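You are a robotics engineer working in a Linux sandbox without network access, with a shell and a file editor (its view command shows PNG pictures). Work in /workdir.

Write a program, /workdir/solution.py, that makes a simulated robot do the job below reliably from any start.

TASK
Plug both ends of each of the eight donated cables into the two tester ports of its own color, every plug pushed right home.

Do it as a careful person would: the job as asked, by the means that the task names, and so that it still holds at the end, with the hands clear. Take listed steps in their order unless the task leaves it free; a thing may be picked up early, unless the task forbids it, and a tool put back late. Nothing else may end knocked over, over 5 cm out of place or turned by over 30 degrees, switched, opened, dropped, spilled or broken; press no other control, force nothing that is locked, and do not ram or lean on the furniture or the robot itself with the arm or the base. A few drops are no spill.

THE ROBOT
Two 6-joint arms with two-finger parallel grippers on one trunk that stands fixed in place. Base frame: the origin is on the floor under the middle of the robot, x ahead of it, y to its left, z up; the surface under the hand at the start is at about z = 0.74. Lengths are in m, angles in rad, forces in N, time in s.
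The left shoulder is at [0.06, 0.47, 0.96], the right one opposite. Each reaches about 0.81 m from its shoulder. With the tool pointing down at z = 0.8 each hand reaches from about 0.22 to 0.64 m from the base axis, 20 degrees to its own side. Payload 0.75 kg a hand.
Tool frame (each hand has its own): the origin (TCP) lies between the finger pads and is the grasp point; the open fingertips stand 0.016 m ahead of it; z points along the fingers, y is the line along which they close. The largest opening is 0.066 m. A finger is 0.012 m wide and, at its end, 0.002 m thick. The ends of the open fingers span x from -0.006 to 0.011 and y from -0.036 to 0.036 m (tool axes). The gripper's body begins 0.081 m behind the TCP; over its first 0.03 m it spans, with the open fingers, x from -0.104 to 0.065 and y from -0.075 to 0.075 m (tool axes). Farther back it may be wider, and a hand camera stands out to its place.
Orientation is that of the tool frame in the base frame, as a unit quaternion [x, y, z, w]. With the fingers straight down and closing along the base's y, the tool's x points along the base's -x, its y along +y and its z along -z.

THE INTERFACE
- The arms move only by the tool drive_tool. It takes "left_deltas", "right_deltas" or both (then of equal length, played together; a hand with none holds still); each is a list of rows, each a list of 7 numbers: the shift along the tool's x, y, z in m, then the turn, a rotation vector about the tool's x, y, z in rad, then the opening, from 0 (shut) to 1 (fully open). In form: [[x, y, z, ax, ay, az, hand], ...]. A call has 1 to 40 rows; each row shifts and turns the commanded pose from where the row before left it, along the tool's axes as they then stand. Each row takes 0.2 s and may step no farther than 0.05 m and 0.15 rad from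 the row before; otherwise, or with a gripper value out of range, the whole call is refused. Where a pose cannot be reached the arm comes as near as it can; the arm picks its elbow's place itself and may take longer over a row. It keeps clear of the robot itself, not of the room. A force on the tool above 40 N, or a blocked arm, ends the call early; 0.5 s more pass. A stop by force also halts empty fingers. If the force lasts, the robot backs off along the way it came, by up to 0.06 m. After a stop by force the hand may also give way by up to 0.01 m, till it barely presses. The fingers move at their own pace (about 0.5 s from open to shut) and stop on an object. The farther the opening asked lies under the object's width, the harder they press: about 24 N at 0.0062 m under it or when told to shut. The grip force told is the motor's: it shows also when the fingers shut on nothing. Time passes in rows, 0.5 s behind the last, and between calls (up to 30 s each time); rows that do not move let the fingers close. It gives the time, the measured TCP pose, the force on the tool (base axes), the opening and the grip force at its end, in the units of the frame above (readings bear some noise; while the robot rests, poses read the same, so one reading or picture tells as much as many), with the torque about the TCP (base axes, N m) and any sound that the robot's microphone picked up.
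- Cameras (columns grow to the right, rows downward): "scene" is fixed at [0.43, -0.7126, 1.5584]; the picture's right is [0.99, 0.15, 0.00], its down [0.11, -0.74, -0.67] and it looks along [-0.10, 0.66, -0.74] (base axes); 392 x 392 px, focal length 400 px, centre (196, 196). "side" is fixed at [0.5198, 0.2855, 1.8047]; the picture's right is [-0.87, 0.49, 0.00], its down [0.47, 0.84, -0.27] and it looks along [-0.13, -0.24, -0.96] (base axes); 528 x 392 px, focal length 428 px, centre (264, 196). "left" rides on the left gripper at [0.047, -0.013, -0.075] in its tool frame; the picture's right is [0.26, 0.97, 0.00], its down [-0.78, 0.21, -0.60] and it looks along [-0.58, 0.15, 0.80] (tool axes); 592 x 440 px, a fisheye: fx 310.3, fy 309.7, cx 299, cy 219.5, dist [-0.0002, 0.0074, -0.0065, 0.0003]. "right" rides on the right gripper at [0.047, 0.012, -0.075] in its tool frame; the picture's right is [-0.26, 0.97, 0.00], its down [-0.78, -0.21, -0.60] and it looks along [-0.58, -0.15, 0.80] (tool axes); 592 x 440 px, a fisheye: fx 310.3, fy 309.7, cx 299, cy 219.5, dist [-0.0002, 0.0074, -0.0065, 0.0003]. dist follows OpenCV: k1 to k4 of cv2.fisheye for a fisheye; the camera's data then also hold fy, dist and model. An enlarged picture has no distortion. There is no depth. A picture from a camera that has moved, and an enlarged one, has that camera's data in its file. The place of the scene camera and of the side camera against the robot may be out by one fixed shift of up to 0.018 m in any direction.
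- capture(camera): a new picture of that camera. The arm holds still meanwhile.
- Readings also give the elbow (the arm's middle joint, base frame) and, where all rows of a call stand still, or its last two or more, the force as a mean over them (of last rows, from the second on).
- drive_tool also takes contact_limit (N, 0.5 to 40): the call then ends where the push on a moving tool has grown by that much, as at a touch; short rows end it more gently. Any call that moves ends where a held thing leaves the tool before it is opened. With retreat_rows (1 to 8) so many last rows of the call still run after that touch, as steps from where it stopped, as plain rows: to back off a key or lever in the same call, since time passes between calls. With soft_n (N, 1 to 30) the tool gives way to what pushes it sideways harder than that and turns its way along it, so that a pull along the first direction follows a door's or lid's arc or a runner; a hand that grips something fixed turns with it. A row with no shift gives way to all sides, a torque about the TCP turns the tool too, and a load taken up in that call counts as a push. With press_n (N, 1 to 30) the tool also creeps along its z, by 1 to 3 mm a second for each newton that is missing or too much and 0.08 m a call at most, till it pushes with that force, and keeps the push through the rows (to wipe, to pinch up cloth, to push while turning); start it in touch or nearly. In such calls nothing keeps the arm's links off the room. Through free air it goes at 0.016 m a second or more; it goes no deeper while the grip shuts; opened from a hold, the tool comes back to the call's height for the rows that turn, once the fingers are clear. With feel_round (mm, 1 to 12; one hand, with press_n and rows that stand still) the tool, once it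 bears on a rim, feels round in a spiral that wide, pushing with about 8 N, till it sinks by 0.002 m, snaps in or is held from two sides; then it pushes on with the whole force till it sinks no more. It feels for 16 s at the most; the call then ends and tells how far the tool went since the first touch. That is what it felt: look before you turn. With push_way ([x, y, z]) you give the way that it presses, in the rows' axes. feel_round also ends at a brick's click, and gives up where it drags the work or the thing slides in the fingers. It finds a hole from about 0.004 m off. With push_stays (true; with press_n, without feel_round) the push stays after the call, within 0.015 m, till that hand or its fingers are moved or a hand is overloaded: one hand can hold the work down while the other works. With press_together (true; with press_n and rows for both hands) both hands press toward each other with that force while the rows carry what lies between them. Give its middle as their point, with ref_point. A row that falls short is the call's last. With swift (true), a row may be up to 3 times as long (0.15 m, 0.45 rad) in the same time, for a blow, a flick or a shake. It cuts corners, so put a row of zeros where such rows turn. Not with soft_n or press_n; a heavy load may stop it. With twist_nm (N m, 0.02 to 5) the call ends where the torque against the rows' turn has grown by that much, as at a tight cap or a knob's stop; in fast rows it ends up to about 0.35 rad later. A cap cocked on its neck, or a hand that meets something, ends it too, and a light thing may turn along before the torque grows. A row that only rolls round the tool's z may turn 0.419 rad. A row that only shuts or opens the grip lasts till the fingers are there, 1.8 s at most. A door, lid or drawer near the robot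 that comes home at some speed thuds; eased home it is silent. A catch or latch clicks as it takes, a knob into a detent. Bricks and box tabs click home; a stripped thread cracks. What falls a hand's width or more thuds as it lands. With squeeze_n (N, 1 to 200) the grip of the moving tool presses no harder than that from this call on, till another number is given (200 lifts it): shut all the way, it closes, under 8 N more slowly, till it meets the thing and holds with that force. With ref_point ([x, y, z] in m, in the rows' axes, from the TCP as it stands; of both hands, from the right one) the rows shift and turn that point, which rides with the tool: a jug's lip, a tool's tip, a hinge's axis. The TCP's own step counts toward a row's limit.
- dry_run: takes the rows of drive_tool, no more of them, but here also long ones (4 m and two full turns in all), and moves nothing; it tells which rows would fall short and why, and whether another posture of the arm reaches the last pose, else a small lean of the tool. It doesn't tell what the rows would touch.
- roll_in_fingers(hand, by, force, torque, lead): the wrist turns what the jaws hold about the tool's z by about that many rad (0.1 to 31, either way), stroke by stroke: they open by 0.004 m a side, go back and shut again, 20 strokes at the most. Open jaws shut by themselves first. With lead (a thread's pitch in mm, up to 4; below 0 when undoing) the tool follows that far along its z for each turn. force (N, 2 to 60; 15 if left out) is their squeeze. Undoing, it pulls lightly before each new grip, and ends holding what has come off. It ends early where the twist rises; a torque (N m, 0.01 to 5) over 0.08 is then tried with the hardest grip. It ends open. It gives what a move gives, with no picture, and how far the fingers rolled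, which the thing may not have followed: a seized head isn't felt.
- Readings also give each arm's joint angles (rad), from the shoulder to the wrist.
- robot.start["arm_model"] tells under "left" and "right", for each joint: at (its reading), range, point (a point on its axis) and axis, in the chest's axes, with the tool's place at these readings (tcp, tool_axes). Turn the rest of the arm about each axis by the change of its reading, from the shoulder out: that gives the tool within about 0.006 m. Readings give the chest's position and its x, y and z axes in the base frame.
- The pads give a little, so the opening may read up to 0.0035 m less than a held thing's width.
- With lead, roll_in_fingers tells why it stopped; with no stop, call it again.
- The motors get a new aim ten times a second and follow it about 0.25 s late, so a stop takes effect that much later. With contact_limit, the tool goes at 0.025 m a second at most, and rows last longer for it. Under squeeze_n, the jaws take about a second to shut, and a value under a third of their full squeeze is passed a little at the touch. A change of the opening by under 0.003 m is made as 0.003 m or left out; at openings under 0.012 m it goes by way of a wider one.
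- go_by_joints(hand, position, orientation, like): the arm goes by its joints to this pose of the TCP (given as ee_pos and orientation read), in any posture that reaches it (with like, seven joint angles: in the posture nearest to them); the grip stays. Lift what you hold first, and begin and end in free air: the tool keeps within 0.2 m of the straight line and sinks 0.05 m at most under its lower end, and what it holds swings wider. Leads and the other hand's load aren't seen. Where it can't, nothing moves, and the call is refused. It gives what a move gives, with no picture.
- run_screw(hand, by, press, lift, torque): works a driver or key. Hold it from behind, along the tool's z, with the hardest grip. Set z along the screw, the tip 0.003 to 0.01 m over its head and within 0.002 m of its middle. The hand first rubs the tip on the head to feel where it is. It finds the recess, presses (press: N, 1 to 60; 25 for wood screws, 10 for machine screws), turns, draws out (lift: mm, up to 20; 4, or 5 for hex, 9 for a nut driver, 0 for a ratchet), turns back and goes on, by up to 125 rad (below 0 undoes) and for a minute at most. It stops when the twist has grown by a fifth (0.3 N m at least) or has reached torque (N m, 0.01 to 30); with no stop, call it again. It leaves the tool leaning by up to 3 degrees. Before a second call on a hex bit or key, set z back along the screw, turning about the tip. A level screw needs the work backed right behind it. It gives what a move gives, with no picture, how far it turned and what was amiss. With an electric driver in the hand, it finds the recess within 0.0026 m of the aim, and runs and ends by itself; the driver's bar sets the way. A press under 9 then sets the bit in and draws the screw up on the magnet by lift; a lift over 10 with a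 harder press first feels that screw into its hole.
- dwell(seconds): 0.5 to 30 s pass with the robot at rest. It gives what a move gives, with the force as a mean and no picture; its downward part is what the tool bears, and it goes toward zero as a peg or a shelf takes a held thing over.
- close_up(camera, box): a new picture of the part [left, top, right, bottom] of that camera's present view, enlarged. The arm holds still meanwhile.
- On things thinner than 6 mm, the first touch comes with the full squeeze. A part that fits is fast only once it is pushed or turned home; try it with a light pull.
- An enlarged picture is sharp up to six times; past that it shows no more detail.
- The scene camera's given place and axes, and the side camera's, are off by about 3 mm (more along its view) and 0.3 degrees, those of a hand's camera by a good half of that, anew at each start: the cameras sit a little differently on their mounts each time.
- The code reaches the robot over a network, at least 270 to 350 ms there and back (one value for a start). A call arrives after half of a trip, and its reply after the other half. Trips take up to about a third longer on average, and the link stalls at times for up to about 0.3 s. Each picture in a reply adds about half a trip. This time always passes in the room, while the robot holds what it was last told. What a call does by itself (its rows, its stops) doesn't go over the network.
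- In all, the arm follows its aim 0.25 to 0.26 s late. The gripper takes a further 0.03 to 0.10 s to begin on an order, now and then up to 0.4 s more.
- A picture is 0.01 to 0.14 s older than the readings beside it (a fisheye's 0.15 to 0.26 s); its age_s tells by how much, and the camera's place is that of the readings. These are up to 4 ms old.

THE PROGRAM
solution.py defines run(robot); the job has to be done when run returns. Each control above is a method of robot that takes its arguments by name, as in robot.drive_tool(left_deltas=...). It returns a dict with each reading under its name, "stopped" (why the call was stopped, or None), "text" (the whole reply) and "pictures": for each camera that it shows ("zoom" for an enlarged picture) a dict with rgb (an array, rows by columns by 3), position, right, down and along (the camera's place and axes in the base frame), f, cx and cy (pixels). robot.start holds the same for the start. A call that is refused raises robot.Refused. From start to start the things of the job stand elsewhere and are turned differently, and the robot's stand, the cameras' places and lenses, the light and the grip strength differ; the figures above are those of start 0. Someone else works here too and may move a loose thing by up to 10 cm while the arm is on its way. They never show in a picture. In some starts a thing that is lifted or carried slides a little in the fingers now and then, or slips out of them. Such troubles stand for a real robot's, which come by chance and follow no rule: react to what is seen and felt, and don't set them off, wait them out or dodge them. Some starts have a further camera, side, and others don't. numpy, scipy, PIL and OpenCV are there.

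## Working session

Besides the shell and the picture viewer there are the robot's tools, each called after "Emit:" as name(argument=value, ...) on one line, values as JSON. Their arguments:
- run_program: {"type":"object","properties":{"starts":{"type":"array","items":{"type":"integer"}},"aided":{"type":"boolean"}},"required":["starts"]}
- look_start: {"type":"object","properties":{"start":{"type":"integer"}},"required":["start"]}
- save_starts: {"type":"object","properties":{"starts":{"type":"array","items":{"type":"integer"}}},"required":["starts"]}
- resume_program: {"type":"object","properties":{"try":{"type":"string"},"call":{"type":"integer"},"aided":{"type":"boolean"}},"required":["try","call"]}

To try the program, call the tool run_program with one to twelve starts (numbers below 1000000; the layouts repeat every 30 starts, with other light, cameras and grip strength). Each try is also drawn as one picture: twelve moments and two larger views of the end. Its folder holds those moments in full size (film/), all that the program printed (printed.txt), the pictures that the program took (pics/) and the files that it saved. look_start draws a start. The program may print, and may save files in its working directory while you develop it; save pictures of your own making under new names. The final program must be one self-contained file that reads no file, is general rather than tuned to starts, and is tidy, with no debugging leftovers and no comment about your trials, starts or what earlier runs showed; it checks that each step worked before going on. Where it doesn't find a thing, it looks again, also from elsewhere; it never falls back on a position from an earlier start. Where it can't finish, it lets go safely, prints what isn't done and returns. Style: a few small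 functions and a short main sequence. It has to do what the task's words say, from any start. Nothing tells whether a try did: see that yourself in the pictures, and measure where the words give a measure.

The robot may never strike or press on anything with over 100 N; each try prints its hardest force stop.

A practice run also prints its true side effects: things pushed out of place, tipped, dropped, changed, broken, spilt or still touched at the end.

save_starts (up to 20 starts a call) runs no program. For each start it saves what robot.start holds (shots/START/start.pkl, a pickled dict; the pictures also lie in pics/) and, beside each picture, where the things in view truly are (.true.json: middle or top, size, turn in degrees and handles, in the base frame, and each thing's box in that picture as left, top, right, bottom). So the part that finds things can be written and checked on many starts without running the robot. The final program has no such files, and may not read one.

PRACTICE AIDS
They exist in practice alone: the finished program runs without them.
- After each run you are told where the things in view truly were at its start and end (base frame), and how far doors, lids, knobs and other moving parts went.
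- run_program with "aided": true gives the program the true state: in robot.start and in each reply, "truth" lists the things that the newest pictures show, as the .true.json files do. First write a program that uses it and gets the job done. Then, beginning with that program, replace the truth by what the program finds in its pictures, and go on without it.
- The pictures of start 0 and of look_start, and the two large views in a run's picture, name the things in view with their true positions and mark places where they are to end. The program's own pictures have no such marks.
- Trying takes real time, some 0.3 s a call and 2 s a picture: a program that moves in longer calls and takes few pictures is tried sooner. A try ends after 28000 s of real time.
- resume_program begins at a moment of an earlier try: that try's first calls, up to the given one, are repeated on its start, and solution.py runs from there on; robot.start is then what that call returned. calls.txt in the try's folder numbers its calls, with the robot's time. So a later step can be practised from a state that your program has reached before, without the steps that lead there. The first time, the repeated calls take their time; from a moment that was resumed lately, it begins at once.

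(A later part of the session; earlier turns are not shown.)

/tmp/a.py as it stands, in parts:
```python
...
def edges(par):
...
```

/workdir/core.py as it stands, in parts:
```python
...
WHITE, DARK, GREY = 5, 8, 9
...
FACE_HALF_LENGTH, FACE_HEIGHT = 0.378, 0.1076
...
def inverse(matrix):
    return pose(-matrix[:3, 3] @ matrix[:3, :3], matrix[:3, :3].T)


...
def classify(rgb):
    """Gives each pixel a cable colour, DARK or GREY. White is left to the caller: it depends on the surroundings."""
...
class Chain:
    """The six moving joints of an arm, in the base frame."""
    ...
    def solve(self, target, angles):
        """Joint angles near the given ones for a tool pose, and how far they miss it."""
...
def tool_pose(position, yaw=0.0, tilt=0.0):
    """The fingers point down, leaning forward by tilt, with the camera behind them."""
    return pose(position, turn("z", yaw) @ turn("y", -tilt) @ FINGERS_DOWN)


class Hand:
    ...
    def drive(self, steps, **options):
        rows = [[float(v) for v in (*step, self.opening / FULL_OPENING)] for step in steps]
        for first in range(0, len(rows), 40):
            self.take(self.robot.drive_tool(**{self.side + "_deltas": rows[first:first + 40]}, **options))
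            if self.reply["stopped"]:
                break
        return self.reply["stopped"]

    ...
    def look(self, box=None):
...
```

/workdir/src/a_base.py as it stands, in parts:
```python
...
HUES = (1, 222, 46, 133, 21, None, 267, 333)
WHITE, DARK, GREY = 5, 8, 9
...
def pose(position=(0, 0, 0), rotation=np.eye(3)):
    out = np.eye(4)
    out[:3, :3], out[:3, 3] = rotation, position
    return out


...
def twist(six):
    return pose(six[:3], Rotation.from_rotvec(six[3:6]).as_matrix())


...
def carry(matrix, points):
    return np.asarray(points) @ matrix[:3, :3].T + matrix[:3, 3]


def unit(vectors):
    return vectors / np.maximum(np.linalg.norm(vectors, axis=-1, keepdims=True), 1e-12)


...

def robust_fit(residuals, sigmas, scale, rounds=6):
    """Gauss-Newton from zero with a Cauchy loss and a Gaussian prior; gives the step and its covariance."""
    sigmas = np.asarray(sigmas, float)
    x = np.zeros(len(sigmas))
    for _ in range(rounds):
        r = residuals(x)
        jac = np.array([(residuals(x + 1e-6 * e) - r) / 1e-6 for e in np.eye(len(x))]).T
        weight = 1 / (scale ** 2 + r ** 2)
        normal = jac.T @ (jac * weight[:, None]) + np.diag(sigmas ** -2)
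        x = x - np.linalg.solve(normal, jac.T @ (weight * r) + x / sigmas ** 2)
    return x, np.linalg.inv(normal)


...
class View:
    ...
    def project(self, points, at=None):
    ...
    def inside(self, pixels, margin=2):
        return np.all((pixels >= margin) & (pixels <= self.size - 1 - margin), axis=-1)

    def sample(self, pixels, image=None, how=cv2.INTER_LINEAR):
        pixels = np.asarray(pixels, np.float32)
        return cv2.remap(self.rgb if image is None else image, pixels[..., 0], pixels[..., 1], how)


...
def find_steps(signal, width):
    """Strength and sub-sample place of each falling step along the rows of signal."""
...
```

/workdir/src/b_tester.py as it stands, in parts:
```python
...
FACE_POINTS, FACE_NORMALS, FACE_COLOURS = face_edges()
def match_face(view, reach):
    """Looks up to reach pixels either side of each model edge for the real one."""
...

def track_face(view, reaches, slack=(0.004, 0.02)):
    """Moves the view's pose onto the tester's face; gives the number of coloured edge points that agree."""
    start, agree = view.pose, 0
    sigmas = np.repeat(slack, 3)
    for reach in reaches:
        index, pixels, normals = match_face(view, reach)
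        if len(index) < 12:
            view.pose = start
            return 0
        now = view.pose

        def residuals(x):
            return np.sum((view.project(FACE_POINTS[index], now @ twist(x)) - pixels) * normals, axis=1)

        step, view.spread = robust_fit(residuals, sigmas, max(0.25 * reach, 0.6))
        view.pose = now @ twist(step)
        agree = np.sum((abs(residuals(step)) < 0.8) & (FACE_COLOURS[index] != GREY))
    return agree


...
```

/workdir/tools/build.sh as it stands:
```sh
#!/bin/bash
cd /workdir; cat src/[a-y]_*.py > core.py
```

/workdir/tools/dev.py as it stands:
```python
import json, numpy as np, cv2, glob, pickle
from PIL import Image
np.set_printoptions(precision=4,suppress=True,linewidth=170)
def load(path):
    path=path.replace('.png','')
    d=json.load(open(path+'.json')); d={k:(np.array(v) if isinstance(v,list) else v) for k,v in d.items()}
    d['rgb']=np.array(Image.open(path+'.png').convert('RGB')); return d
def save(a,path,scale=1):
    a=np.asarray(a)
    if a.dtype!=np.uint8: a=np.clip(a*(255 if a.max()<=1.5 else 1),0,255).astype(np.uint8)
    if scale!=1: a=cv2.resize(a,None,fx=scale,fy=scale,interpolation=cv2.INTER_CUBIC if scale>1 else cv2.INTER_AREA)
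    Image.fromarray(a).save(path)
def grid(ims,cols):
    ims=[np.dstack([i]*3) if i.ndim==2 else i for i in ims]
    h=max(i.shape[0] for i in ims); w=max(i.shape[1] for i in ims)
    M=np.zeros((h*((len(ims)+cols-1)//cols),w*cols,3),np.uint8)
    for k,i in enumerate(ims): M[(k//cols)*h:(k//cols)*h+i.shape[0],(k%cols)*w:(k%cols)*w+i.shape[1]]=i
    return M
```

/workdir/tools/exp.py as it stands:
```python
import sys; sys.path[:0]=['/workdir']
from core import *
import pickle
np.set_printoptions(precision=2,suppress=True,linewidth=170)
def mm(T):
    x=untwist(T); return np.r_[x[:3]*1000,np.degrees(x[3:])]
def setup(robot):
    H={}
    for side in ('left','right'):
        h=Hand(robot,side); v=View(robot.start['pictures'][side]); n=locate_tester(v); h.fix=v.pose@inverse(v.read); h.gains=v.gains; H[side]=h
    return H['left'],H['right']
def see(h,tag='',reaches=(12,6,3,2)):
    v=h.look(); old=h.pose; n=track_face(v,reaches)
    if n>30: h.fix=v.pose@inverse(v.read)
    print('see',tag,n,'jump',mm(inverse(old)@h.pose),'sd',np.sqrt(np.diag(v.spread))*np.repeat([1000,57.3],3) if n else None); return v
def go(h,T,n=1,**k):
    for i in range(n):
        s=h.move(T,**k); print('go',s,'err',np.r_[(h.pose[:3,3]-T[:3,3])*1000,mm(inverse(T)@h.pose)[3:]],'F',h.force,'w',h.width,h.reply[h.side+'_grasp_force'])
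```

```bash
cd /workdir; cat runs/007_start0/printed.txt | cut -c1-220 | head -64
```

```text
go None err [-0.25 -4.62  4.18  0.98  0.07 -0.04] F [ 0.5 -0.8  3.7] w 0.0124 0.0
zero 6.5 [ 0.    0.2  -0.3  -0.11 -0.    0.02] [ 0.7 -1.4  4.2] [1.11, -1.51, 3.14] [0.838, 0.536, 0.0, 1.637, -0.323, 0.784, 1.068]
zero 7.7 [-0.1   0.5  -0.7  -0.11 -0.    0.02] [ 0.5 -0.5  2.3] [0.98, -1.2, 3.09] [0.838, 0.536, 0.0, 1.637, -0.323, 0.784, 1.068]
zero 8.9 [-0.1   0.6  -1.   -0.11 -0.    0.02] [0.6 0.4 2.2] [0.22, -0.13, 2.95] [0.838, 0.538, 0.0, 1.639, -0.323, 0.784, 1.068]
zero 10.2 [-0.2   0.8  -1.2  -0.13 -0.   -0.1 ] [0.1 0.1 2.8] [-0.36, -0.18, 2.71] [0.838, 0.538, 0.0, 1.639, -0.325, 0.784, 1.068]
zero 11.4 [-0.4   1.1  -1.6  -0.13  0.11 -0.1 ] [-0.4  0.1  2.9] [0.06, -0.07, 2.72] [0.838, 0.538, 0.0, 1.639, -0.325, 0.784, 1.068]
tiny 12.9 [-0.4   1.2  -1.9  -0.13  0.11 -0.1 ] [0.4 0.2 2.5] [-0.16, 0.02, 2.31] [0.838, 0.538, 0.0, 1.639, -0.325, 0.784, 1.068]
tiny 14.3 [-0.5   1.4  -2.1  -0.13  0.11 -0.1 ] [-0.4 -0.3  1.6] [-0.33, 0.31, 2.46] [0.838, 0.538, 0.0, 1.639, -0.325, 0.784, 1.07]
tiny 15.8 [-0.4   1.4  -2.3  -0.25  0.11 -0.08] [-1.2 -0.1  2. ] [-0.52, 0.57, 2.33] [0.838, 0.538, 0.0, 1.641, -0.325, 0.784, 1.07]
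tiny 17.2 [-0.5   1.6  -2.5  -0.25  0.11 -0.08] [0.8 0.3 1.3] [-0.09, 0.74, 2.0] [0.838, 0.538, 0.0, 1.641, -0.325, 0.784, 1.07]
tiny 18.7 [-0.5   1.7  -2.7  -0.25  0.22 -0.08] [-0.9  0.6  2. ] [-0.74, 0.3, 2.14] [0.836, 0.539, 0.0, 1.641, -0.325, 0.784, 1.07]
tiny 20.1 [-0.7   1.8  -3.   -0.25  0.22 -0.08] [-1.2  0.5  1.6] [-0.69, 0.39, 1.86] [0.836, 0.539, 0.0, 1.641, -0.325, 0.784, 1.07]
tiny 21.5 [-0.7   1.9  -3.1  -0.25  0.22 -0.08] [-0.2  1.3  1.8] [-0.85, 0.48, 1.8] [0.836, 0.539, 0.0, 1.641, -0.325, 0.784, 1.07]
tiny 22.9 [-0.7   2.   -3.3  -0.36  0.22 -0.06] [-0.2 -0.4  1.9] [-0.62, 0.83, 1.97] [0.836, 0.539, 0.0, 1.641, -0.325, 0.782, 1.07]
0.3mm 24.3 [-0.7   2.1  -3.4  -0.36  0.22 -0.06] [-0.5  1.   1.1] [-0.95, 0.58, 1.82] [0.836, 0.539, 0.0, 1.641, -0.325, 0.782, 1.07]
0.3mm 25.8 [-0.8   2.2  -3.5  -0.36  0.22 -0.06] [-1.9  2.2  1.9] [-1.82, 2.06, 1.13] [0.836, 0.539, 0.0, 1.641, -0.325, 0.784, 1.07]
0.3mm 27.2 [-0.9   2.4  -3.5  -0.47  0.33 -0.04] [ 0.  -0.6  0.9] [-0.3, 0.81, 0.48] [0.836, 0.539, 0.0, 1.641, -0.325, 0.785, 1.07]
0.3mm 28.6 [-0.9   2.5  -3.6  -0.47  0.33 -0.04] [-0.9  1.4  1.4] [-0.86, 0.71, 0.81] [0.836, 0.539, 0.0, 1.641, -0.325, 0.785, 1.07]
0.3mm 30.0 [-0.9   2.5  -3.7  -0.47  0.33 -0.04] [-1.   1.4  0.6] [-0.7, 0.71, 0.77] [0.836, 0.539, 0.0, 1.641, -0.325, 0.785, 1.07]
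0.3mm 31.4 [-0.8   2.6  -3.7  -0.47  0.33 -0.04] [-0.6  0.9  1.1] [-1.07, 0.68, 0.89] [0.836, 0.539, 0.0, 1.641, -0.325, 0.785, 1.07]
0.3mm 32.9 [-0.8   2.6  -3.8  -0.47  0.33 -0.04] [-1.4  1.4  0.8] [-1.17, 1.47, 0.9] [0.836, 0.541, 0.0, 1.641, -0.325, 0.785, 1.07]
0.3mm 34.3 [-0.8   2.6  -3.8  -0.47  0.33 -0.04] [0.1 1.4 0. ] [-1.06, 1.68, 0.69] [0.836, 0.541, 0.0, 1.641, -0.325, 0.785, 1.07]
back and forth 36.3 [-3.4   5.1  -2.7  -0.75  0.1  -0.35] [-7.5  6.9  1.8] [-6.93, 6.54, 1.4] [0.84, 0.531, 0.0, 1.656, -0.333, 0.784, 1.086]
back and forth 38.4 [-2.6   5.6  -3.2  -0.75  0.1  -0.35] [-6.9  6.9  1. ] [-6.53, 6.73, 1.15] [0.836, 0.531, 0.0, 1.656, -0.333, 0.782, 1.082]
back and forth 40.4 [-3.1   4.9  -3.5  -0.73  0.1  -0.23] [-7.6  6.7  1.3] [-6.8, 6.28, 0.98] [0.838, 0.532, 0.0, 1.655, -0.333, 0.782, 1.084]
back and forth 42.4 [-4.2   4.4  -3.6  -0.75  0.1  -0.35] [-6.6  6.6  1.7] [-6.52, 6.73, 1.29] [0.841, 0.532, 0.0, 1.656, -0.333, 0.78, 1.087]
back and forth 44.5 [-3.9   4.6  -3.   -0.75  0.1  -0.35] [-7.2  6.9  2. ] [-6.82, 6.51, 1.1] [0.84, 0.531, 0.0, 1.658, -0.333, 0.782, 1.086]
back and forth 46.6 [-3.8   3.8  -3.4  -0.75  0.22 -0.35] [-8.1  7.2  1.7] [-6.63, 6.46, 0.97] [0.841, 0.534, 0.0, 1.653, -0.333, 0.784, 1.087]
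back and forth 48.6 [-3.2   3.9  -2.6  -0.73  0.22 -0.23] [-6.3  6.6  1.6] [-6.89, 6.3, 1.04] [0.84, 0.532, 0.0, 1.651, -0.332, 0.787, 1.084]
back and forth 50.6 [-3.3   5.2  -3.6  -0.75  0.1  -0.35] [-6.6  6.7  1.8] [-6.7, 6.46, 1.31] [0.838, 0.532, 0.0, 1.656, -0.333, 0.78, 1.086]
slow 54.2 [-2.8   4.8  -3.5  -0.73  0.22 -0.23] [-6.8  6.7  1.2] [-6.86, 7.01, 0.55] [0.838, 0.534, 0.0, 1.653, -0.332, 0.782, 1.082]
slow 57.9 [-4.2   4.7  -1.7  -0.73  0.1  -0.23] [-7.4  7.1  1.8] [-7.25, 7.02, 1.33] [0.841, 0.529, 0.0, 1.656, -0.333, 0.785, 1.084]
slow 61.5 [-4.3   4.2  -2.4  -0.73  0.1  -0.23] [-7.6  6.9  1.7] [-6.99, 6.96, 1.24] [0.841, 0.531, 0.0, 1.656, -0.333, 0.784, 1.086]
slow 65.1 [-4.1   5.2  -2.8  -0.73  0.1  -0.23] [-6.6  6.9  1.8] [-6.85, 6.42, 1.26] [0.84, 0.529, 0.0, 1.66, -0.333, 0.782, 1.086]
slow 68.7 [-3.4   5.7  -1.8  -0.73  0.1  -0.23] [-6.8  6.8  1.4] [-7.14, 6.68, 0.92] [0.838, 0.527, 0.0, 1.66, -0.332, 0.782, 1.08]
slow 72.3 [-3.1   5.9  -3.1  -0.73  0.1  -0.23] [-7.   7.1  0.2] [-6.97, 6.75, 1.3] [0.836, 0.529, 0.0, 1.66, -0.333, 0.78, 1.08]
contact 75.2 [-3.2   5.9  -2.3  -0.62  0.11 -0.25] [-6.3  6.3  1. ] [-6.39, 6.93, 1.12] [0.838, 0.527, 0.0, 1.66, -0.333, 0.78, 1.082]
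contact 78.0 [-2.9   5.9  -2.7  -0.62  0.11 -0.25] [-7.6  6.6  1.1] [-6.61, 6.59, 1.11] [0.836, 0.529, 0.0, 1.66, -0.333, 0.78, 1.08]
contact 80.9 [-1.6   5.6  -2.6  -0.73  0.22 -0.23] [-7.4  6.9  1.8] [-6.76, 6.62, 0.97] [0.834, 0.532, 0.0, 1.653, -0.332, 0.784, 1.077]
contact 83.8 [-3.1   7.1  -2.9  -0.62  0.11 -0.25] [-6.7  5.8  1.5] [-6.59, 6.72, 0.91] [0.834, 0.527, 0.0, 1.663, -0.333, 0.777, 1.082]
contact 86.6 [-3.5   5.6  -4.   -0.62  0.11 -0.25] [-6.7  6.1  1.5] [-6.88, 6.6, 1.16] [0.838, 0.531, 0.0, 1.66, -0.333, 0.778, 1.084]
contact 89.4 [-3.8   6.3  -4.1  -0.62  0.11 -0.25] [-7.3  6.   1.2] [-7.04, 6.57, 1.37] [0.838, 0.529, 0.0, 1.665, -0.335, 0.775, 1.084]
soft 91.4 [-2.9   6.4  -4.6  -0.64  0.11 -0.37] [-7.4  4.9  1. ] [-6.48, 6.28, 1.04] [0.836, 0.531, 0.0, 1.662, -0.333, 0.775, 1.084]
soft 93.4 [-3.1   6.6  -4.5  -0.62  0.11 -0.25] [-6.6  6.7  1. ] [-6.46, 6.6, 1.05] [0.836, 0.531, 0.0, 1.663, -0.335, 0.775, 1.084]
soft 95.5 [-3.3   6.6  -4.4  -0.62  0.11 -0.25] [-6.5  6.5  1.3] [-6.21, 6.45, 1.02] [0.836, 0.531, 0.0, 1.663, -0.335, 0.775, 1.084]
soft 97.5 [-3.1   6.8  -4.6  -0.64  0.11 -0.37] [-6.9  7.1  1.5] [-6.74, 6.2, 1.12] [0.836, 0.531, 0.0, 1.663, -0.335, 0.775, 1.086]
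every row is in reach
left hand would fall short: row 1 (row 1: the arm is stretched; short by 0.299 m and 0.0 rad; no clear posture reaches the last pose from here)
joints 99.5 [-23.7   20.     8.1   -1.26   1.14   0.19] [ 7.  -6.8 -3.7] None [0.848, 0.452, 0.0, 1.749, -0.325, 0.791, 1.082]
joints 100.5 [-24.2   20.4    8.1   -1.37   1.27   0.21] [ 6.6 -6.9 -2.9] None [0.848, 0.45, 0.0, 1.751, -0.325, 0.791, 1.082]
joints 101.5 [-24.4   20.4    8.1   -1.37   1.27   0.21] [ 6.3 -5.9 -2.7] None [0.848, 0.45, 0.0, 1.751, -0.325, 0.791, 1.082]
joints 102.5 [-24.6   20.5    8.1   -1.37   1.27   0.21] [ 6.  -5.9 -2.9] None [0.848, 0.45, 0.0, 1.751, -0.325, 0.791, 1.082]
joints 103.6 [-24.7   20.5    8.2   -1.37   1.27   0.21] [ 6.3 -5.8 -2.7] None [0.848, 0.45, 0.0, 1.752, -0.325, 0.791, 1.082]
time_s: 103.6
left_ee_pos: [0.3983, 0.1542, 0.8358]
left_orientation: [-0.011, 0.99, 0.009, 0.143]
left_force: [6.3, -5.8, -2.7]
left_torque: [-0.03, -0.07, -0.05]
left_width: 0.0124
left_grasp_force: 0.0
left_joint angles: [0.848, 0.45, 0.0, 1.752, -0.325, 0.791, 1.082]
left_elbow: [0.182, 0.332, 1.2039]
right_ee_pos: [0.3044, -0.1789, 1.0748]
right_orientation: [-0.002, 1.0, -0.005, -0.007]
```

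```bash
cd /workdir; cat > src/c_plug.py <<'E'


# ---------------------------------------------------------------- plugs

Kind = namedtuple("Kind", "name round length width height tip")
USB_A = Kind("flat wide", False, 0.026, 0.017, 0.011, 0.011)
USB_C = Kind("flat narrow", False, 0.026, 0.014, 0.010, 0.007)
NETWORK = Kind("network", False, 0.026, 0.015, 0.014, 0.014)
VIDEO = Kind("video", False, 0.026, 0.021, 0.012, 0.010)
SMALL_JACK = Kind("small jack", True, 0.026, 0.012, 0.012, 0.015)
LARGE_JACK = Kind("large jack", True, 0.027, 0.015, 0.015, 0.030)
BARREL = Kind("barrel", True, 0.026, 0.013, 0.013, 0.010)
PORT_KINDS = ((USB_A, USB_C), (NETWORK,) * 2, (SMALL_JACK,) * 2, (VIDEO,) * 2,
              (LARGE_JACK,) * 2, (USB_C,) * 2, (BARREL,) * 2, (USB_A, BARREL))
SLEEVE_LENGTH, CORNER = 0.012, 0.0016


def ring(x, radius, count=32):
    angles = np.arange(count) * 2 * np.pi / count
    return np.c_[np.full(count, x), radius * np.cos(angles), radius * np.sin(angles)]


def body_points(kind):
    """Points whose hull is the plug's body; the origin is its middle, x points to the tip."""
    half = np.array([kind.length, kind.width, kind.height]) / 2
    if kind.round:
        return np.vstack([ring(half[0], half[1]), ring(-half[0], half[1])])
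    eighth = unit(np.array([(i, j, 4 - i - j) for i in range(5) for j in range(5 - i)], float))
    signs = np.array([(i, j, k) for i in (-1, 1) for j in (-1, 1) for k in (-1, 1)])
    return ((half - CORNER + CORNER * eighth)[None] * signs[:, None]).reshape(-1, 3)


def sleeve_points(kind):
    return np.vstack([ring(-kind.length / 2, 0.0042, 12), ring(-kind.length / 2 - SLEEVE_LENGTH, 0.0028, 12)])


def outline(view, kind, where, count=120):
    """Evenly spaced points of the body's silhouette: in the plug's frame, in the picture, and their outward normals."""
    points = body_points(kind)
    pixels = view.project(carry(where, points))
    hull = cv2.convexHull(pixels.astype(np.float32), returnPoints=False)[:, 0]
    hull = np.r_[hull, hull[0]]
    sides = np.diff(pixels[hull], axis=0)
    run = np.r_[0, np.cumsum(np.linalg.norm(sides, axis=1))]
    at = (np.arange(count) + 0.5) * run[-1] / count
    points = np.transpose([np.interp(at, run, axis) for axis in points[hull].T])
    normals = unit(sides[np.searchsorted(run, at) - 1][:, ::-1] * (1, -1))
    pixels = view.project(carry(where, points))
    normals *= np.sign(np.sum(normals * (pixels - pixels.mean(0)), axis=1))[:, None]
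    sleeve = cv2.convexHull(view.project(carry(where, sleeve_points(kind))).astype(np.float32))
    free = np.array([cv2.pointPolygonTest(sleeve, (float(u), float(v)), True) < -0.008 * run[-1] for u, v in pixels])
    keep = free & view.inside(pixels, 3)
    return points[keep], pixels[keep], normals[keep]


def colour_signal(rgb, colour):
    """How strongly each pixel shows the given cable colour."""
    if colour == WHITE:
        return 2 * rgb.min(-1) - rgb.max(-1)
    pure = cv2.cvtColor(np.float32([[[HUES[colour], 1, 1]]]), cv2.COLOR_HSV2RGB)[0, 0]
    axis = unit(pure - pure.mean())
    chroma = rgb - rgb.mean(-1, keepdims=True)
    along = chroma @ axis
    return along - 2 * np.maximum(abs(chroma @ np.cross(axis, unit(np.ones(3)))) - 0.15 * along, 0)


def match_outline(view, colour, kind, where, reach):
    """Finds the body's real edge within reach (m) of each silhouette point."""
    points, pixels, normals = outline(view, kind, where)
    if not len(points):
        return points, pixels, normals
    per_metre = view.focal[0] / np.linalg.norm(where[:3, 3] - view.pose[:3, 3])
    pace = max(0.5, per_metre * reach / 25)
    reach, width = max(reach * per_metre, 2), int(np.clip(2.5 / pace, 2, 4))
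    offsets = np.arange(-reach - (width + 2) * pace, reach + (width + 2.5) * pace, pace)
    signal = colour_signal(view.sample(pixels[:, None] + normals[:, None] * offsets[:, None]), colour)
    strength, place = find_steps(ndimage.gaussian_filter1d(signal, 0.7 / pace, axis=1), width)
    level = np.percentile(signal[:, 0], 70)
    if colour == WHITE:
        strength *= np.roll(signal, width, 1) > 0.6 * level
    else:
        strength *= np.roll(signal, -2 * width, 1) < 0.6 * np.roll(signal, 2 * width, 1)
    best, rows = np.argmax(strength * (1 - 0.4 * abs(offsets) / reach), axis=1), np.arange(len(points))
    found = strength[rows, best] > max(0.025, (0.05 if colour == WHITE else 0.15) * level)
    shift = offsets[0] + pace * place[rows, best]
    return points[found], (pixels + normals * shift[:, None])[found], normals[found]


def fit_plug(view, colour, kind, where, slack, reaches):
    """Moves a plug's pose, within slack (its own axes), onto its silhouette; gives the pose and the share that agrees."""
    step, share = np.zeros(6), 0.0
    per_metre = view.focal[0] / np.linalg.norm(where[:3, 3] - view.pose[:3, 3])
    for reach in reaches:
        points, pixels, normals = match_outline(view, colour, kind, where @ twist(step), reach)
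        if len(points) < 12:
            return where, 0.0

        def residuals(x):
            return np.sum((view.project(carry(where @ twist(x), points)) - pixels) * normals, axis=1)

        step, _ = robust_fit(residuals, slack, max(0.2 * reach * per_metre, 0.7), start=step)
        share = np.sum(abs(residuals(step)) < max(0.0003 * per_metre, 0.8)) / 120
    return where @ twist(step), share
E
python3 - <<'E'
p='/workdir/src/a_base.py'; s=open(p).read()
s=s.replace('def robust_fit(residuals, sigmas, scale, rounds=6):','def robust_fit(residuals, sigmas, scale, start=None, rounds=6):').replace('Gauss-Newton from zero with a Cauchy loss and a Gaussian prior;','Gauss-Newton with a Cauchy loss and a Gaussian prior about zero;').replace("    x = np.zeros(len(sigmas))\n","    x = np.zeros(len(sigmas)) if start is None else start\n")
open(p,'w').write(s)
E
tools/build.sh
cat > solution.py <<'E'
import sys; sys.path[:0]=['/workdir/tools']
from exp import *
def run(robot):
    L,R=setup(robot); rad=np.radians; log=[]
    go(L,tool_pose([-0.2,0.35,0.25]))
    P={'right':[(6,(-0.075,-0.335),20),(7,(-0.135,-0.205),-28),(5,(-0.115,-0.135),11),(3,(-0.096,-0.022),2)],'left':[(1,(-0.09,0.363),32),(0,(-0.115,0.232),4),(2,(-0.052,0.18),5),(4,(-0.098,0.06),3)]}
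    for h in (R,L):
        sg=1 if h is L else -1
        go(h,tool_pose([-0.1,sg*0.3,0.15])); see(h)
        for c,(x,y),yaw in P[h.side]:
            for dyaw,tilt,z in ((0,0,0.05),(0,28,0.045),(50*sg*-1,25,0.05),(35*sg,15,0.05)):
                back=-0.015 if tilt==0 else 0.01
                a=rad(yaw*(dyaw==0)+dyaw)
                T=tool_pose([min(x-back*np.cos(a),-0.075 if dyaw else 0),y-back*np.sin(a),z],a,rad(tilt))
                if dyaw and abs(y)<0.1 and dyaw*sg>0: continue
                go(h,T,2); h.drive([np.zeros(6)]*3); v=see(h)
                u=v.project(np.array([x,y,0.006])); b=[max(u[0]-120,0),max(u[1]-120,0)]
                zv=h.look(b+[b[0]+240,b[1]+240]); log.append((c,v,zv))
        go(h,tool_pose([-0.2,sg*0.35,0.25]))
    for c,v,z in log: v.rgb=v.rgb.astype(np.float16); z.rgb=z.rgb.astype(np.float16)
    pickle.dump(log,open('log.pkl','wb'))
E
```

```text
(no output)
```

Emit:
run_program(starts=[0])

```text
start 0: the program ran to its end; ended at 213 s after 157 calls; force stops 1, the hardest at 55 N; side effects: none; picture: runs/008_start0/film.png
truly, at the start (base frame, m): red cable middle [0.286, 0.201, 0.743]; red plug middle [0.386, 0.23, 0.745], turned -86.0 degrees; red plug middle [0.382, 0.185, 0.745], turned -86.0 degrees; blue cable middle [0.327, 0.289, 0.743]; blue plug middle [0.396, 0.358, 0.747], turned -58.0 degrees; blue plug middle [0.425, 0.323, 0.747], turned -58.0 degrees; yellow cable middle [0.35, 0.147, 0.743]; yellow plug middle [0.447, 0.177, 0.746], turned -85.0 degrees; yellow plug middle [0.445, 0.132, 0.746], turned -85.0 degrees; green cable middle [0.306, -0.05, 0.743]; green plug middle [0.4, -0.025, 0.746], turned -88.0 degrees; green plug middle [0.408, -0.069, 0.746], turned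 -88.0 degrees; orange cable middle [0.302, 0.032, 0.743]; orange plug middle [0.41, 0.058, 0.747], turned -87.0 degrees; orange plug middle [0.406, 0.013, 0.747], turned -87.0 degrees; white cable middle [0.296, -0.175, 0.743]
truly, at the end (base frame, m): red cable middle [0.282, 0.2, 0.743]; red plug middle [0.385, 0.207, 0.745], turned -98.0 degrees; red plug middle [0.375, 0.188, 0.745], turned -84.0 degrees; blue cable middle [0.328, 0.27, 0.743]; blue plug middle [0.406, 0.326, 0.747], turned -63.0 degrees; blue plug middle [0.418, 0.314, 0.747], turned -53.0 degrees; yellow cable middle [0.35, 0.143, 0.743]; yellow plug middle [0.447, 0.177, 0.746], turned -85.0 degrees; yellow plug middle [0.445, 0.115, 0.746], turned -90.0 degrees; green cable middle [0.288, 0.002, 0.743]; green plug middle [0.387, 0.028, 0.746], turned -85.0 degrees; green plug middle [0.381, 0.003, 0.746], turned -73.0 degrees; orange cable middle [0.3, 0.057, 0.743]; orange plug middle [0.411, 0.061, 0.747], turned -99.0 degrees; orange plug middle [0.4, 0.047, 0.747], turned -85.0 degrees; white cable middle [0.265, -0.167, 0.743]
 None err [-1.46  0.14 -1.55 -0.13  0.17  0.01] F [ 5.2 -5.  -4.3] w 0.0659 0.0
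see  71 jump [ 3.93 -6.51 -1.05  1.32 -0.13  0.58] sd [1.24 1.99 0.84 0.56 0.31 0.15]
go None err [-6.65 -0.39 -2.42  0.46  0.36  0.14] F [-1.2 -1.  -4.4] w 0.0659 0.1
go None err [-1.57 -0.07  0.11  0.27  0.09  0.45] F [-1.4 -0.4 -1.1] w 0.0659 0.1
see  107 jump [ 6.53  3.64 -0.42 -1.8  -0.32  0.73] sd [0.72 1.89 0.94 0.5  0.19 0.36]
go None err [ 4.4   1.45  6.26  0.46 -0.38 -0.17] F [-5.4  5.   2. ] w 0.0659 0.1
go None err [ 2.06  0.18  1.5   0.06 -0.37 -0.6 ] F [-2.4  2.6  2.9] w 0.0659 0.1
see  43 jump [-3.24 -5.7   4.06  1.31 -1.13 -0.92] sd [1.53 1.6  0.93 0.41 0.53 0.34]
go None err [-8.83 -4.85  0.94 -0.48  0.9  -0.08] F [-19.3  11.1   8. ] w 0.0659 0.0
go None err [-8.3  -5.16  0.6  -0.38  0.79  0.28] F [-22.9  10.7  15.2] w 0.0659 0.1
see  56 jump [ 4.35  5.44 -0.72 -0.16  0.51  0.37] sd [2.03 1.13 0.27 0.59 0.53 0.05]
go None err [16.54  5.91 -2.26  0.44 -1.34 -0.44] F [ 0.8 -2.   3. ] w 0.0659 0.0
go None err [ 6.14  4.41 -3.58 -0.1  -0.21 -0.44] F [ 6.6 -3.7 -3.5] w 0.0659 0.2
see  53 jump [-2.75 -1.89  2.06  0.66  0.43  0.61] sd [0.58 1.   0.45 0.44 0.21 0.11]
go None err [-6.71 -3.64 -3.94  0.43  0.62  0.84] F [ 4.  -4.1 -5. ] w 0.0659 0.1
go None err [-3.33  1.15 -2.65  0.27  0.75  0.34] F [ 1.3 -1.1 -5.4] w 0.0659 0.1
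see  90 jump [ 3.11 -1.35  1.5  -1.71 -0.85  0.31] sd [0.59 1.56 0.84 0.54 0.2  0.39]
go None err [ 3.29  3.03  7.34  0.91 -0.32 -0.19] F [-7.7  7.2  1.6] w 0.0659 0.0
go None err [ 1.02 -1.02  0.3   0.08 -0.09 -0.6 ] F [-8.1  7.2  2.2] w 0.0659 0.1
see  57 jump [-4.71 -3.25 -1.09 -0.55  1.   -0.18] sd [1.11 1.62 0.71 0.55 0.52 0.49]
go None err [ 2.14  1.22 -1.81 -0.3  -0.06 -0.19] F [-9.8 11.7  2.4] w 0.0659 0.1
go None err [ 2.9  -1.11 -2.35  0.17 -0.38 -0.16] F [ 7.6 -7.6  0.2] w 0.0659 0.0
see  47 jump [-0.02  0.04 -1.25  0.69 -0.72  0.29] sd [2.15 2.51 1.35 0.87 0.75 0.42]
go None err [1.43 0.96 0.23 0.24 0.37 0.29] F [ 5.4 -9.1 -1.9] w 0.0659 0.0
go None err [-1.49  1.42  0.34 -0.35 -0.13  0.16] F [ 0.9 -0.7 -1. ] w 0.0659 0.0
see  111 jump [-1.3  -6.33  1.76 -0.13 -1.39  0.02] sd [0.68 1.52 0.47 0.46 0.18 0.09]
go None err [-3.66 -3.33 -4.33  0.22  0.2   0.05] F [ 4.6 -6.8 -4.2] w 0.0659 0.1
go None err [-1.29 -0.28 -1.62  0.29  0.39 -0.08] F [ 4.6 -7.5 -4.9] w 0.0659 0.2
see  88 jump [ 6.15  0.2  -0.81 -0.65 -0.22 -0.17] sd [0.72 2.17 1.19 0.65 0.22 0.46]
go None err [-4.84  3.38 -0.71  0.92  0.19  0.51] F [ 0.9 -1.1 -4.1] w 0.0659 0.0
```

```bash
cd /workdir; grep see runs/008_start0/printed.txt | cut -c1-220 | head -64; grep -c 'go None' runs/008_start0/printed.txt;  grep go runs/008_start0/printed.txt | grep -v None
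```

```text
see  41 jump [ 2.29  4.83 -9.13  0.28  0.05 -1.35] sd [2.72 2.38 2.53 0.58 0.65 0.11]
see  38 jump [ 8.01  4.75 -7.72 -0.63  1.86  0.28] sd [1.51 1.88 1.02 0.77 0.48 0.24]
see  43 jump [ 2.59  4.08 -2.87 -1.14 -0.65 -0.48] sd [3.95 2.19 1.29 0.83 0.42 0.21]
see  79 jump [-1.87  5.3   3.76  0.72 -0.77 -0.71] sd [0.58 1.18 0.55 0.38 0.17 0.26]
see  19 jump [0. 0. 0. 0. 0. 0.] sd [2.11 1.15 1.07 0.34 0.88 0.31]
see  49 jump [-12.1   -0.27  -2.6    0.09  -0.54   0.67] sd [1.45 1.65 0.93 0.46 0.54 0.24]
see  55 jump [-0.34  7.71 -2.44 -0.82 -0.67  0.6 ] sd [1.69 2.02 1.15 0.45 0.45 0.33]
see  85 jump [ 5.06  5.   -0.3  -0.84  0.49 -0.79] sd [0.92 2.28 1.04 0.58 0.19 0.27]
see  45 jump [-7.12 -1.08 -0.02  0.31 -0.23  0.71] sd [1.67 1.78 1.11 0.38 0.53 0.32]
see  33 jump [ 0.13 -2.23 -1.41  0.15  1.42  0.05] sd [0.87 1.28 0.57 0.46 0.23 0.13]
see  91 jump [-1.8   7.33 -3.13 -0.8   0.2  -0.03] sd [0.7  2.23 0.81 0.64 0.14 0.05]
see  116 jump [ 4.33  0.43  5.46  1.55 -1.25 -1.01] sd [0.64 1.51 0.67 0.39 0.17 0.28]
see  64 jump [-7.79 -2.19  0.57 -0.06 -0.33  0.68] sd [1.14 1.41 0.72 0.35 0.4  0.3 ]
see  42 jump [-2.38 -1.3  -1.4   0.42  1.35  0.7 ] sd [0.71 1.34 0.59 0.55 0.23 0.13]
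see  91 jump [-0.79  3.73  3.32 -1.01 -3.59 -0.88] sd [0.54 1.72 0.58 0.52 0.11 0.07]
see  129 jump [3.07 3.95 1.67 0.3  0.46 0.46] sd [0.59 1.87 0.87 0.54 0.18 0.38]
see  41 jump [ 13.2   -2.21 -21.22  -2.61  -0.38  -0.41] sd [2.33 1.85 1.27 0.41 0.52 0.07]
see  0 jump [0. 0. 0. 0. 0. 0.] sd None
see  0 jump [0. 0. 0. 0. 0. 0.] sd None
see  7 jump [0. 0. 0. 0. 0. 0.] sd [2.57 2.92 2.5  0.83 0.6  0.45]
see  0 jump [0. 0. 0. 0. 0. 0.] sd None
see  50 jump [ 3.66 -3.39 -0.42  1.17 -0.71  0.8 ] sd [2.44 2.09 1.21 0.78 0.7  0.44]
see  71 jump [ 3.93 -6.51 -1.05  1.32 -0.13  0.58] sd [1.24 1.99 0.84 0.56 0.31 0.15]
see  107 jump [ 6.53  3.64 -0.42 -1.8  -0.32  0.73] sd [0.72 1.89 0.94 0.5  0.19 0.36]
see  43 jump [-3.24 -5.7   4.06  1.31 -1.13 -0.92] sd [1.53 1.6  0.93 0.41 0.53 0.34]
see  56 jump [ 4.35  5.44 -0.72 -0.16  0.51  0.37] sd [2.03 1.13 0.27 0.59 0.53 0.05]
see  53 jump [-2.75 -1.89  2.06  0.66  0.43  0.61] sd [0.58 1.   0.45 0.44 0.21 0.11]
see  90 jump [ 3.11 -1.35  1.5  -1.71 -0.85  0.31] sd [0.59 1.56 0.84 0.54 0.2  0.39]
see  57 jump [-4.71 -3.25 -1.09 -0.55  1.   -0.18] sd [1.11 1.62 0.71 0.55 0.52 0.49]
see  47 jump [-0.02  0.04 -1.25  0.69 -0.72  0.29] sd [2.15 2.51 1.35 0.87 0.75 0.42]
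see  111 jump [-1.3  -6.33  1.76 -0.13 -1.39  0.02] sd [0.68 1.52 0.47 0.46 0.18 0.09]
see  88 jump [ 6.15  0.2  -0.81 -0.65 -0.22 -0.17] sd [0.72 2.17 1.19 0.65 0.22 0.46]
64
go stopped in row 7 (left hand): the force on the tool passed its limit at 55 N (the readings are from after the stop); the commanded pose is now the measured one err [-11.52  -5.58  -3.31 -26.56  -1.21 -51.16] F [-4.4  2.7  3.6] w 0.0659 0.1
```

```bash
cd /workdir; cat > /tmp/b.py <<'E'
import sys,time; sys.path[:0]=['/workdir/tools','/workdir']
from dev import *; from core import *; from plot import plot
log=pickle.load(open('/workdir/runs/008_start0/log.pkl','rb'))
ims=[]
def over(v):
    im=(v.rgb.astype(np.float32)*255).clip(0,255).astype(np.uint8)
    for p in v.project(FACE_POINTS):
        if v.inside(p): im[int(round(p[1])),int(round(p[0]))]=(0,255,255)
    return im
for i in (0,1,2,3,12,13,14,15): ims.append(over(log[i][1]))
ims.append(load('/workdir/runs/005_start0/pics/098_left')['rgb'])
save(grid(ims,3),'/workdir/v/a.png')
E
python3 /tmp/b.py
```

```text
(no output)
```

View /workdir/v/a.png

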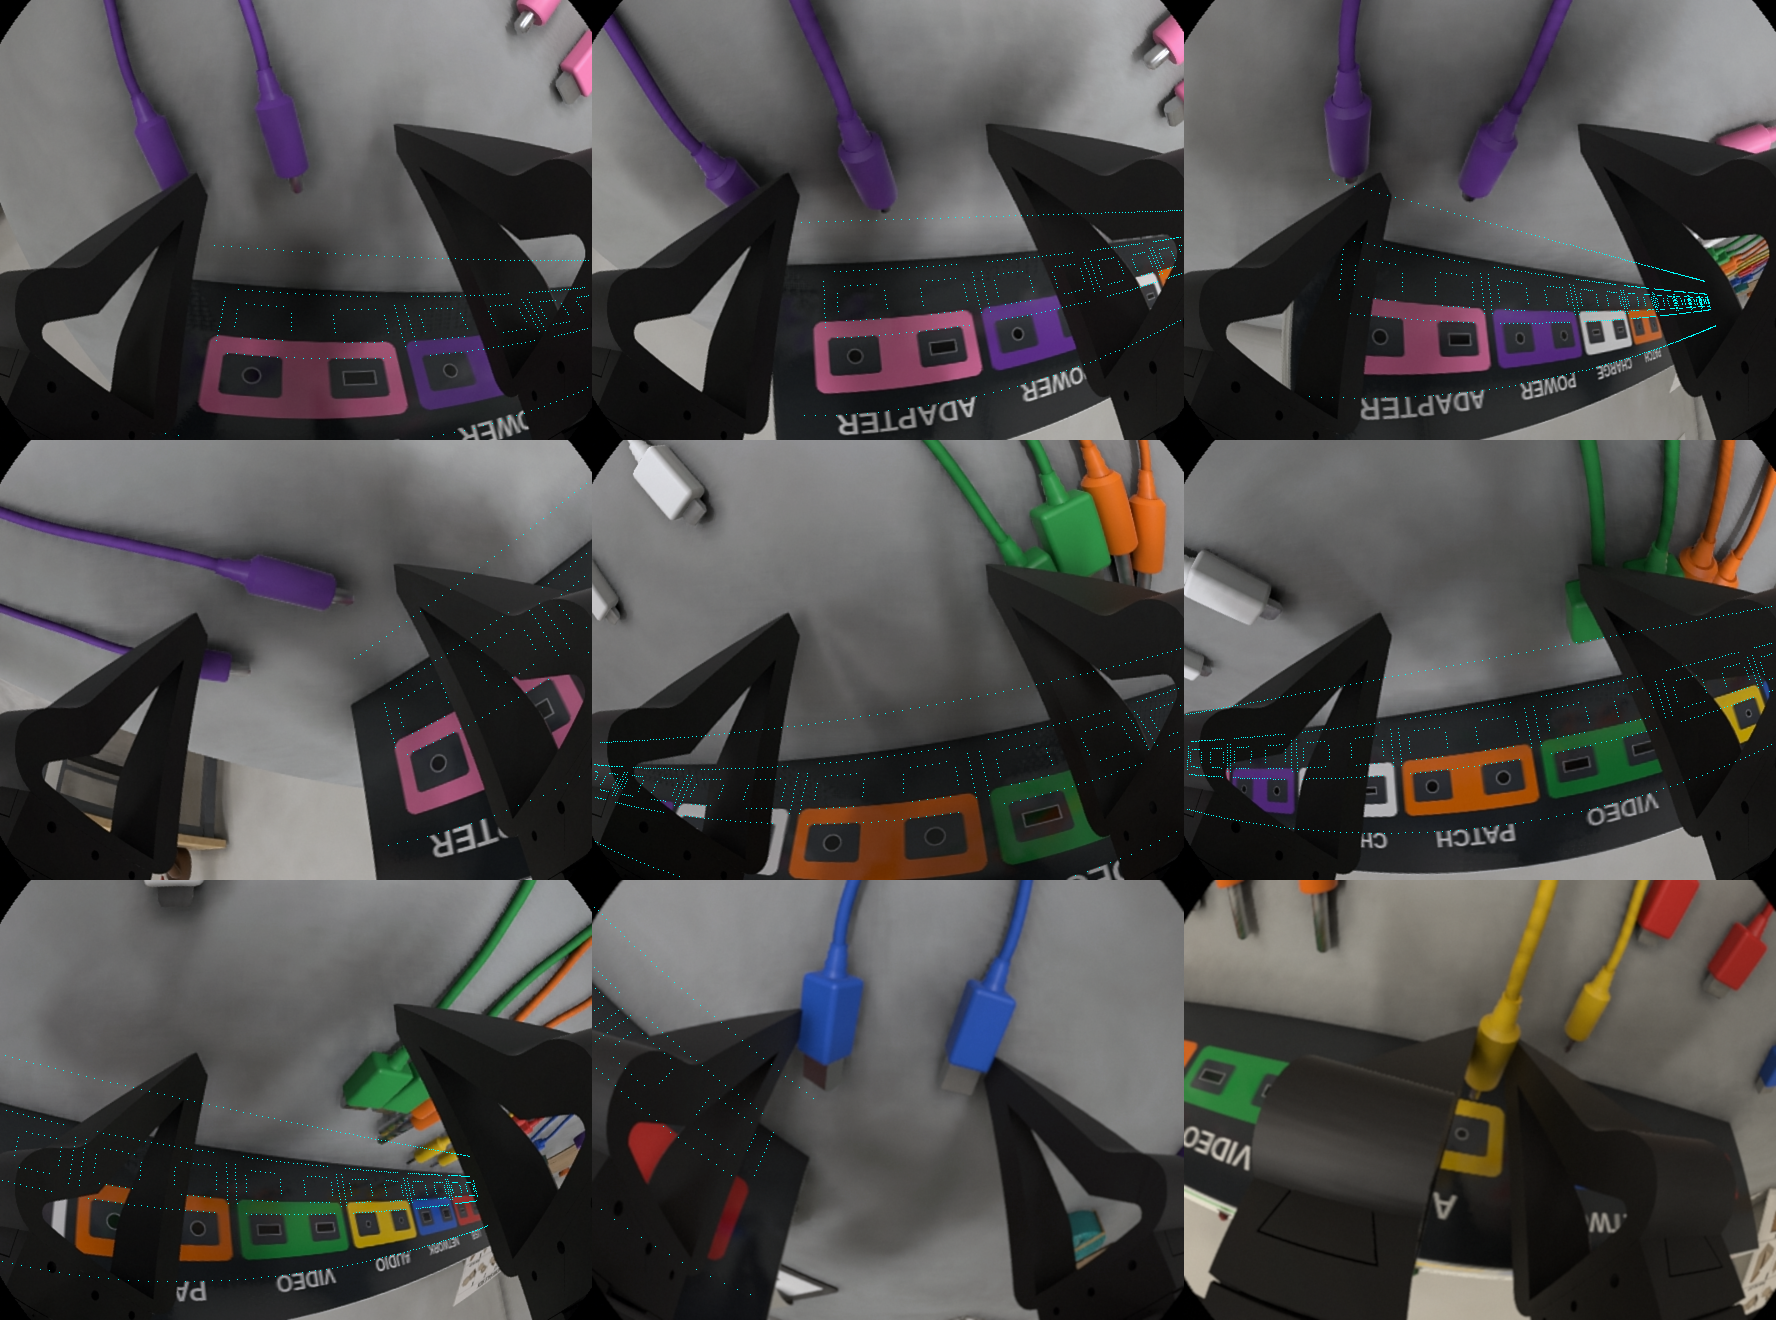

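```bash
cd /workdir; python3 - <<'E'
p='/workdir/src/b_tester.py'; s=open(p).read()
s=s.replace('''def track_face(''','''def snap_face(view, reach):
    """Turns the view by up to reach pixels so that the panels' colours lie inside their model edges."""
    panel = FACE_POINTS[:, 2] * (FACE_HEIGHT - FACE_POINTS[:, 2]) > 0
    bright = view.project((FACE_POINTS - 0.0025 * FACE_NORMALS)[panel])
    dark = view.project((FACE_POINTS + 0.0025 * FACE_NORMALS)[panel])
    seen = view.inside(bright, -reach) & (np.linalg.norm(bright - dark, axis=1) > 1.5)
    labels = np.pad(classify(view.rgb), 3 * reach + 200, constant_values=DARK)
    shifts = np.stack(np.meshgrid(*[np.arange(-reach, reach + 1, 2)] * 2), -1).reshape(-1, 2)

    def shows(pixels):
        at = np.clip(np.rint(pixels[seen]), -2 * reach - 190, view.size + 2 * reach + 190).astype(int)
        at = at[None] + shifts[:, None] + 3 * reach + 200
        return labels[at[..., 1], at[..., 0]] == FACE_COLOURS[panel][seen]

    score = (shows(bright) & ~shows(dark)) @ np.where(FACE_COLOURS[panel][seen] == GREY, 0.4, 1)
    du, dv = shifts[np.argmax(score * (1 - 0.2 * np.linalg.norm(shifts, axis=1) / reach))] / view.focal
    view.pose = view.pose @ twist([0, 0, 0, dv, -du, 0])


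def track_face(''')
open(p,'w').write(s)
p='/workdir/tools/exp.py'; s=open(p).read()
s=s.replace("reaches=(12,6,3,2)","reaches=(10,6,4,3,2,2)").replace("n=track_face(v,reaches)","snap_face(v,50); n=track_face(v,reaches,(0.01,0.05))").replace("n>30","n>60")
open(p,'w').write(s)
E
tools/build.sh
cat > solution.py <<'E'
import sys; sys.path[:0]=['/workdir/tools']
from exp import *
def run(robot):
    L,R=setup(robot); rad=np.radians; log=[]
    rng=np.random.default_rng(1)
    go(L,tool_pose([-0.2,0.35,0.25]))
    for h in (R,L):
        sg=1 if h is L else -1
        ch=Chain(robot.start,h.side)
        h.opening=0.05
        for i in range(36):
            z=0.2 if i<1 else 0.14 if i<4 else rng.uniform(0.065,0.1)
            y=sg*(0.33-0.28*(i%18)/17 if i<18 else 0.05+0.28*(i%18)/17)
            T=tool_pose([rng.uniform(-0.18,-0.07),y,z],rad(rng.uniform(-20,20)),rad(rng.uniform(10,30)))
            if ch.solve(inverse(h.fix)@T,ch.home)[1]>1e-4: continue
            go(h,T); h.drive([np.zeros(6)]*2); v=see(h)
            log.append(dict(side=h.side,read=h.read,q=np.array(h.reply[h.side+'_joint angles'])[ch.used],F=h.force,vread=v.read,vpose=v.pose,spread=getattr(v,'spread',None),m=match_face(v,2)))
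        go(h,tool_pose([-0.2,sg*0.35,0.25]))
    pickle.dump((log,{k:robot.start[k] for k in ('arm_model','chest position','chest axes')}),open('log.pkl','wb'))
E
```

```text
(no output)
```

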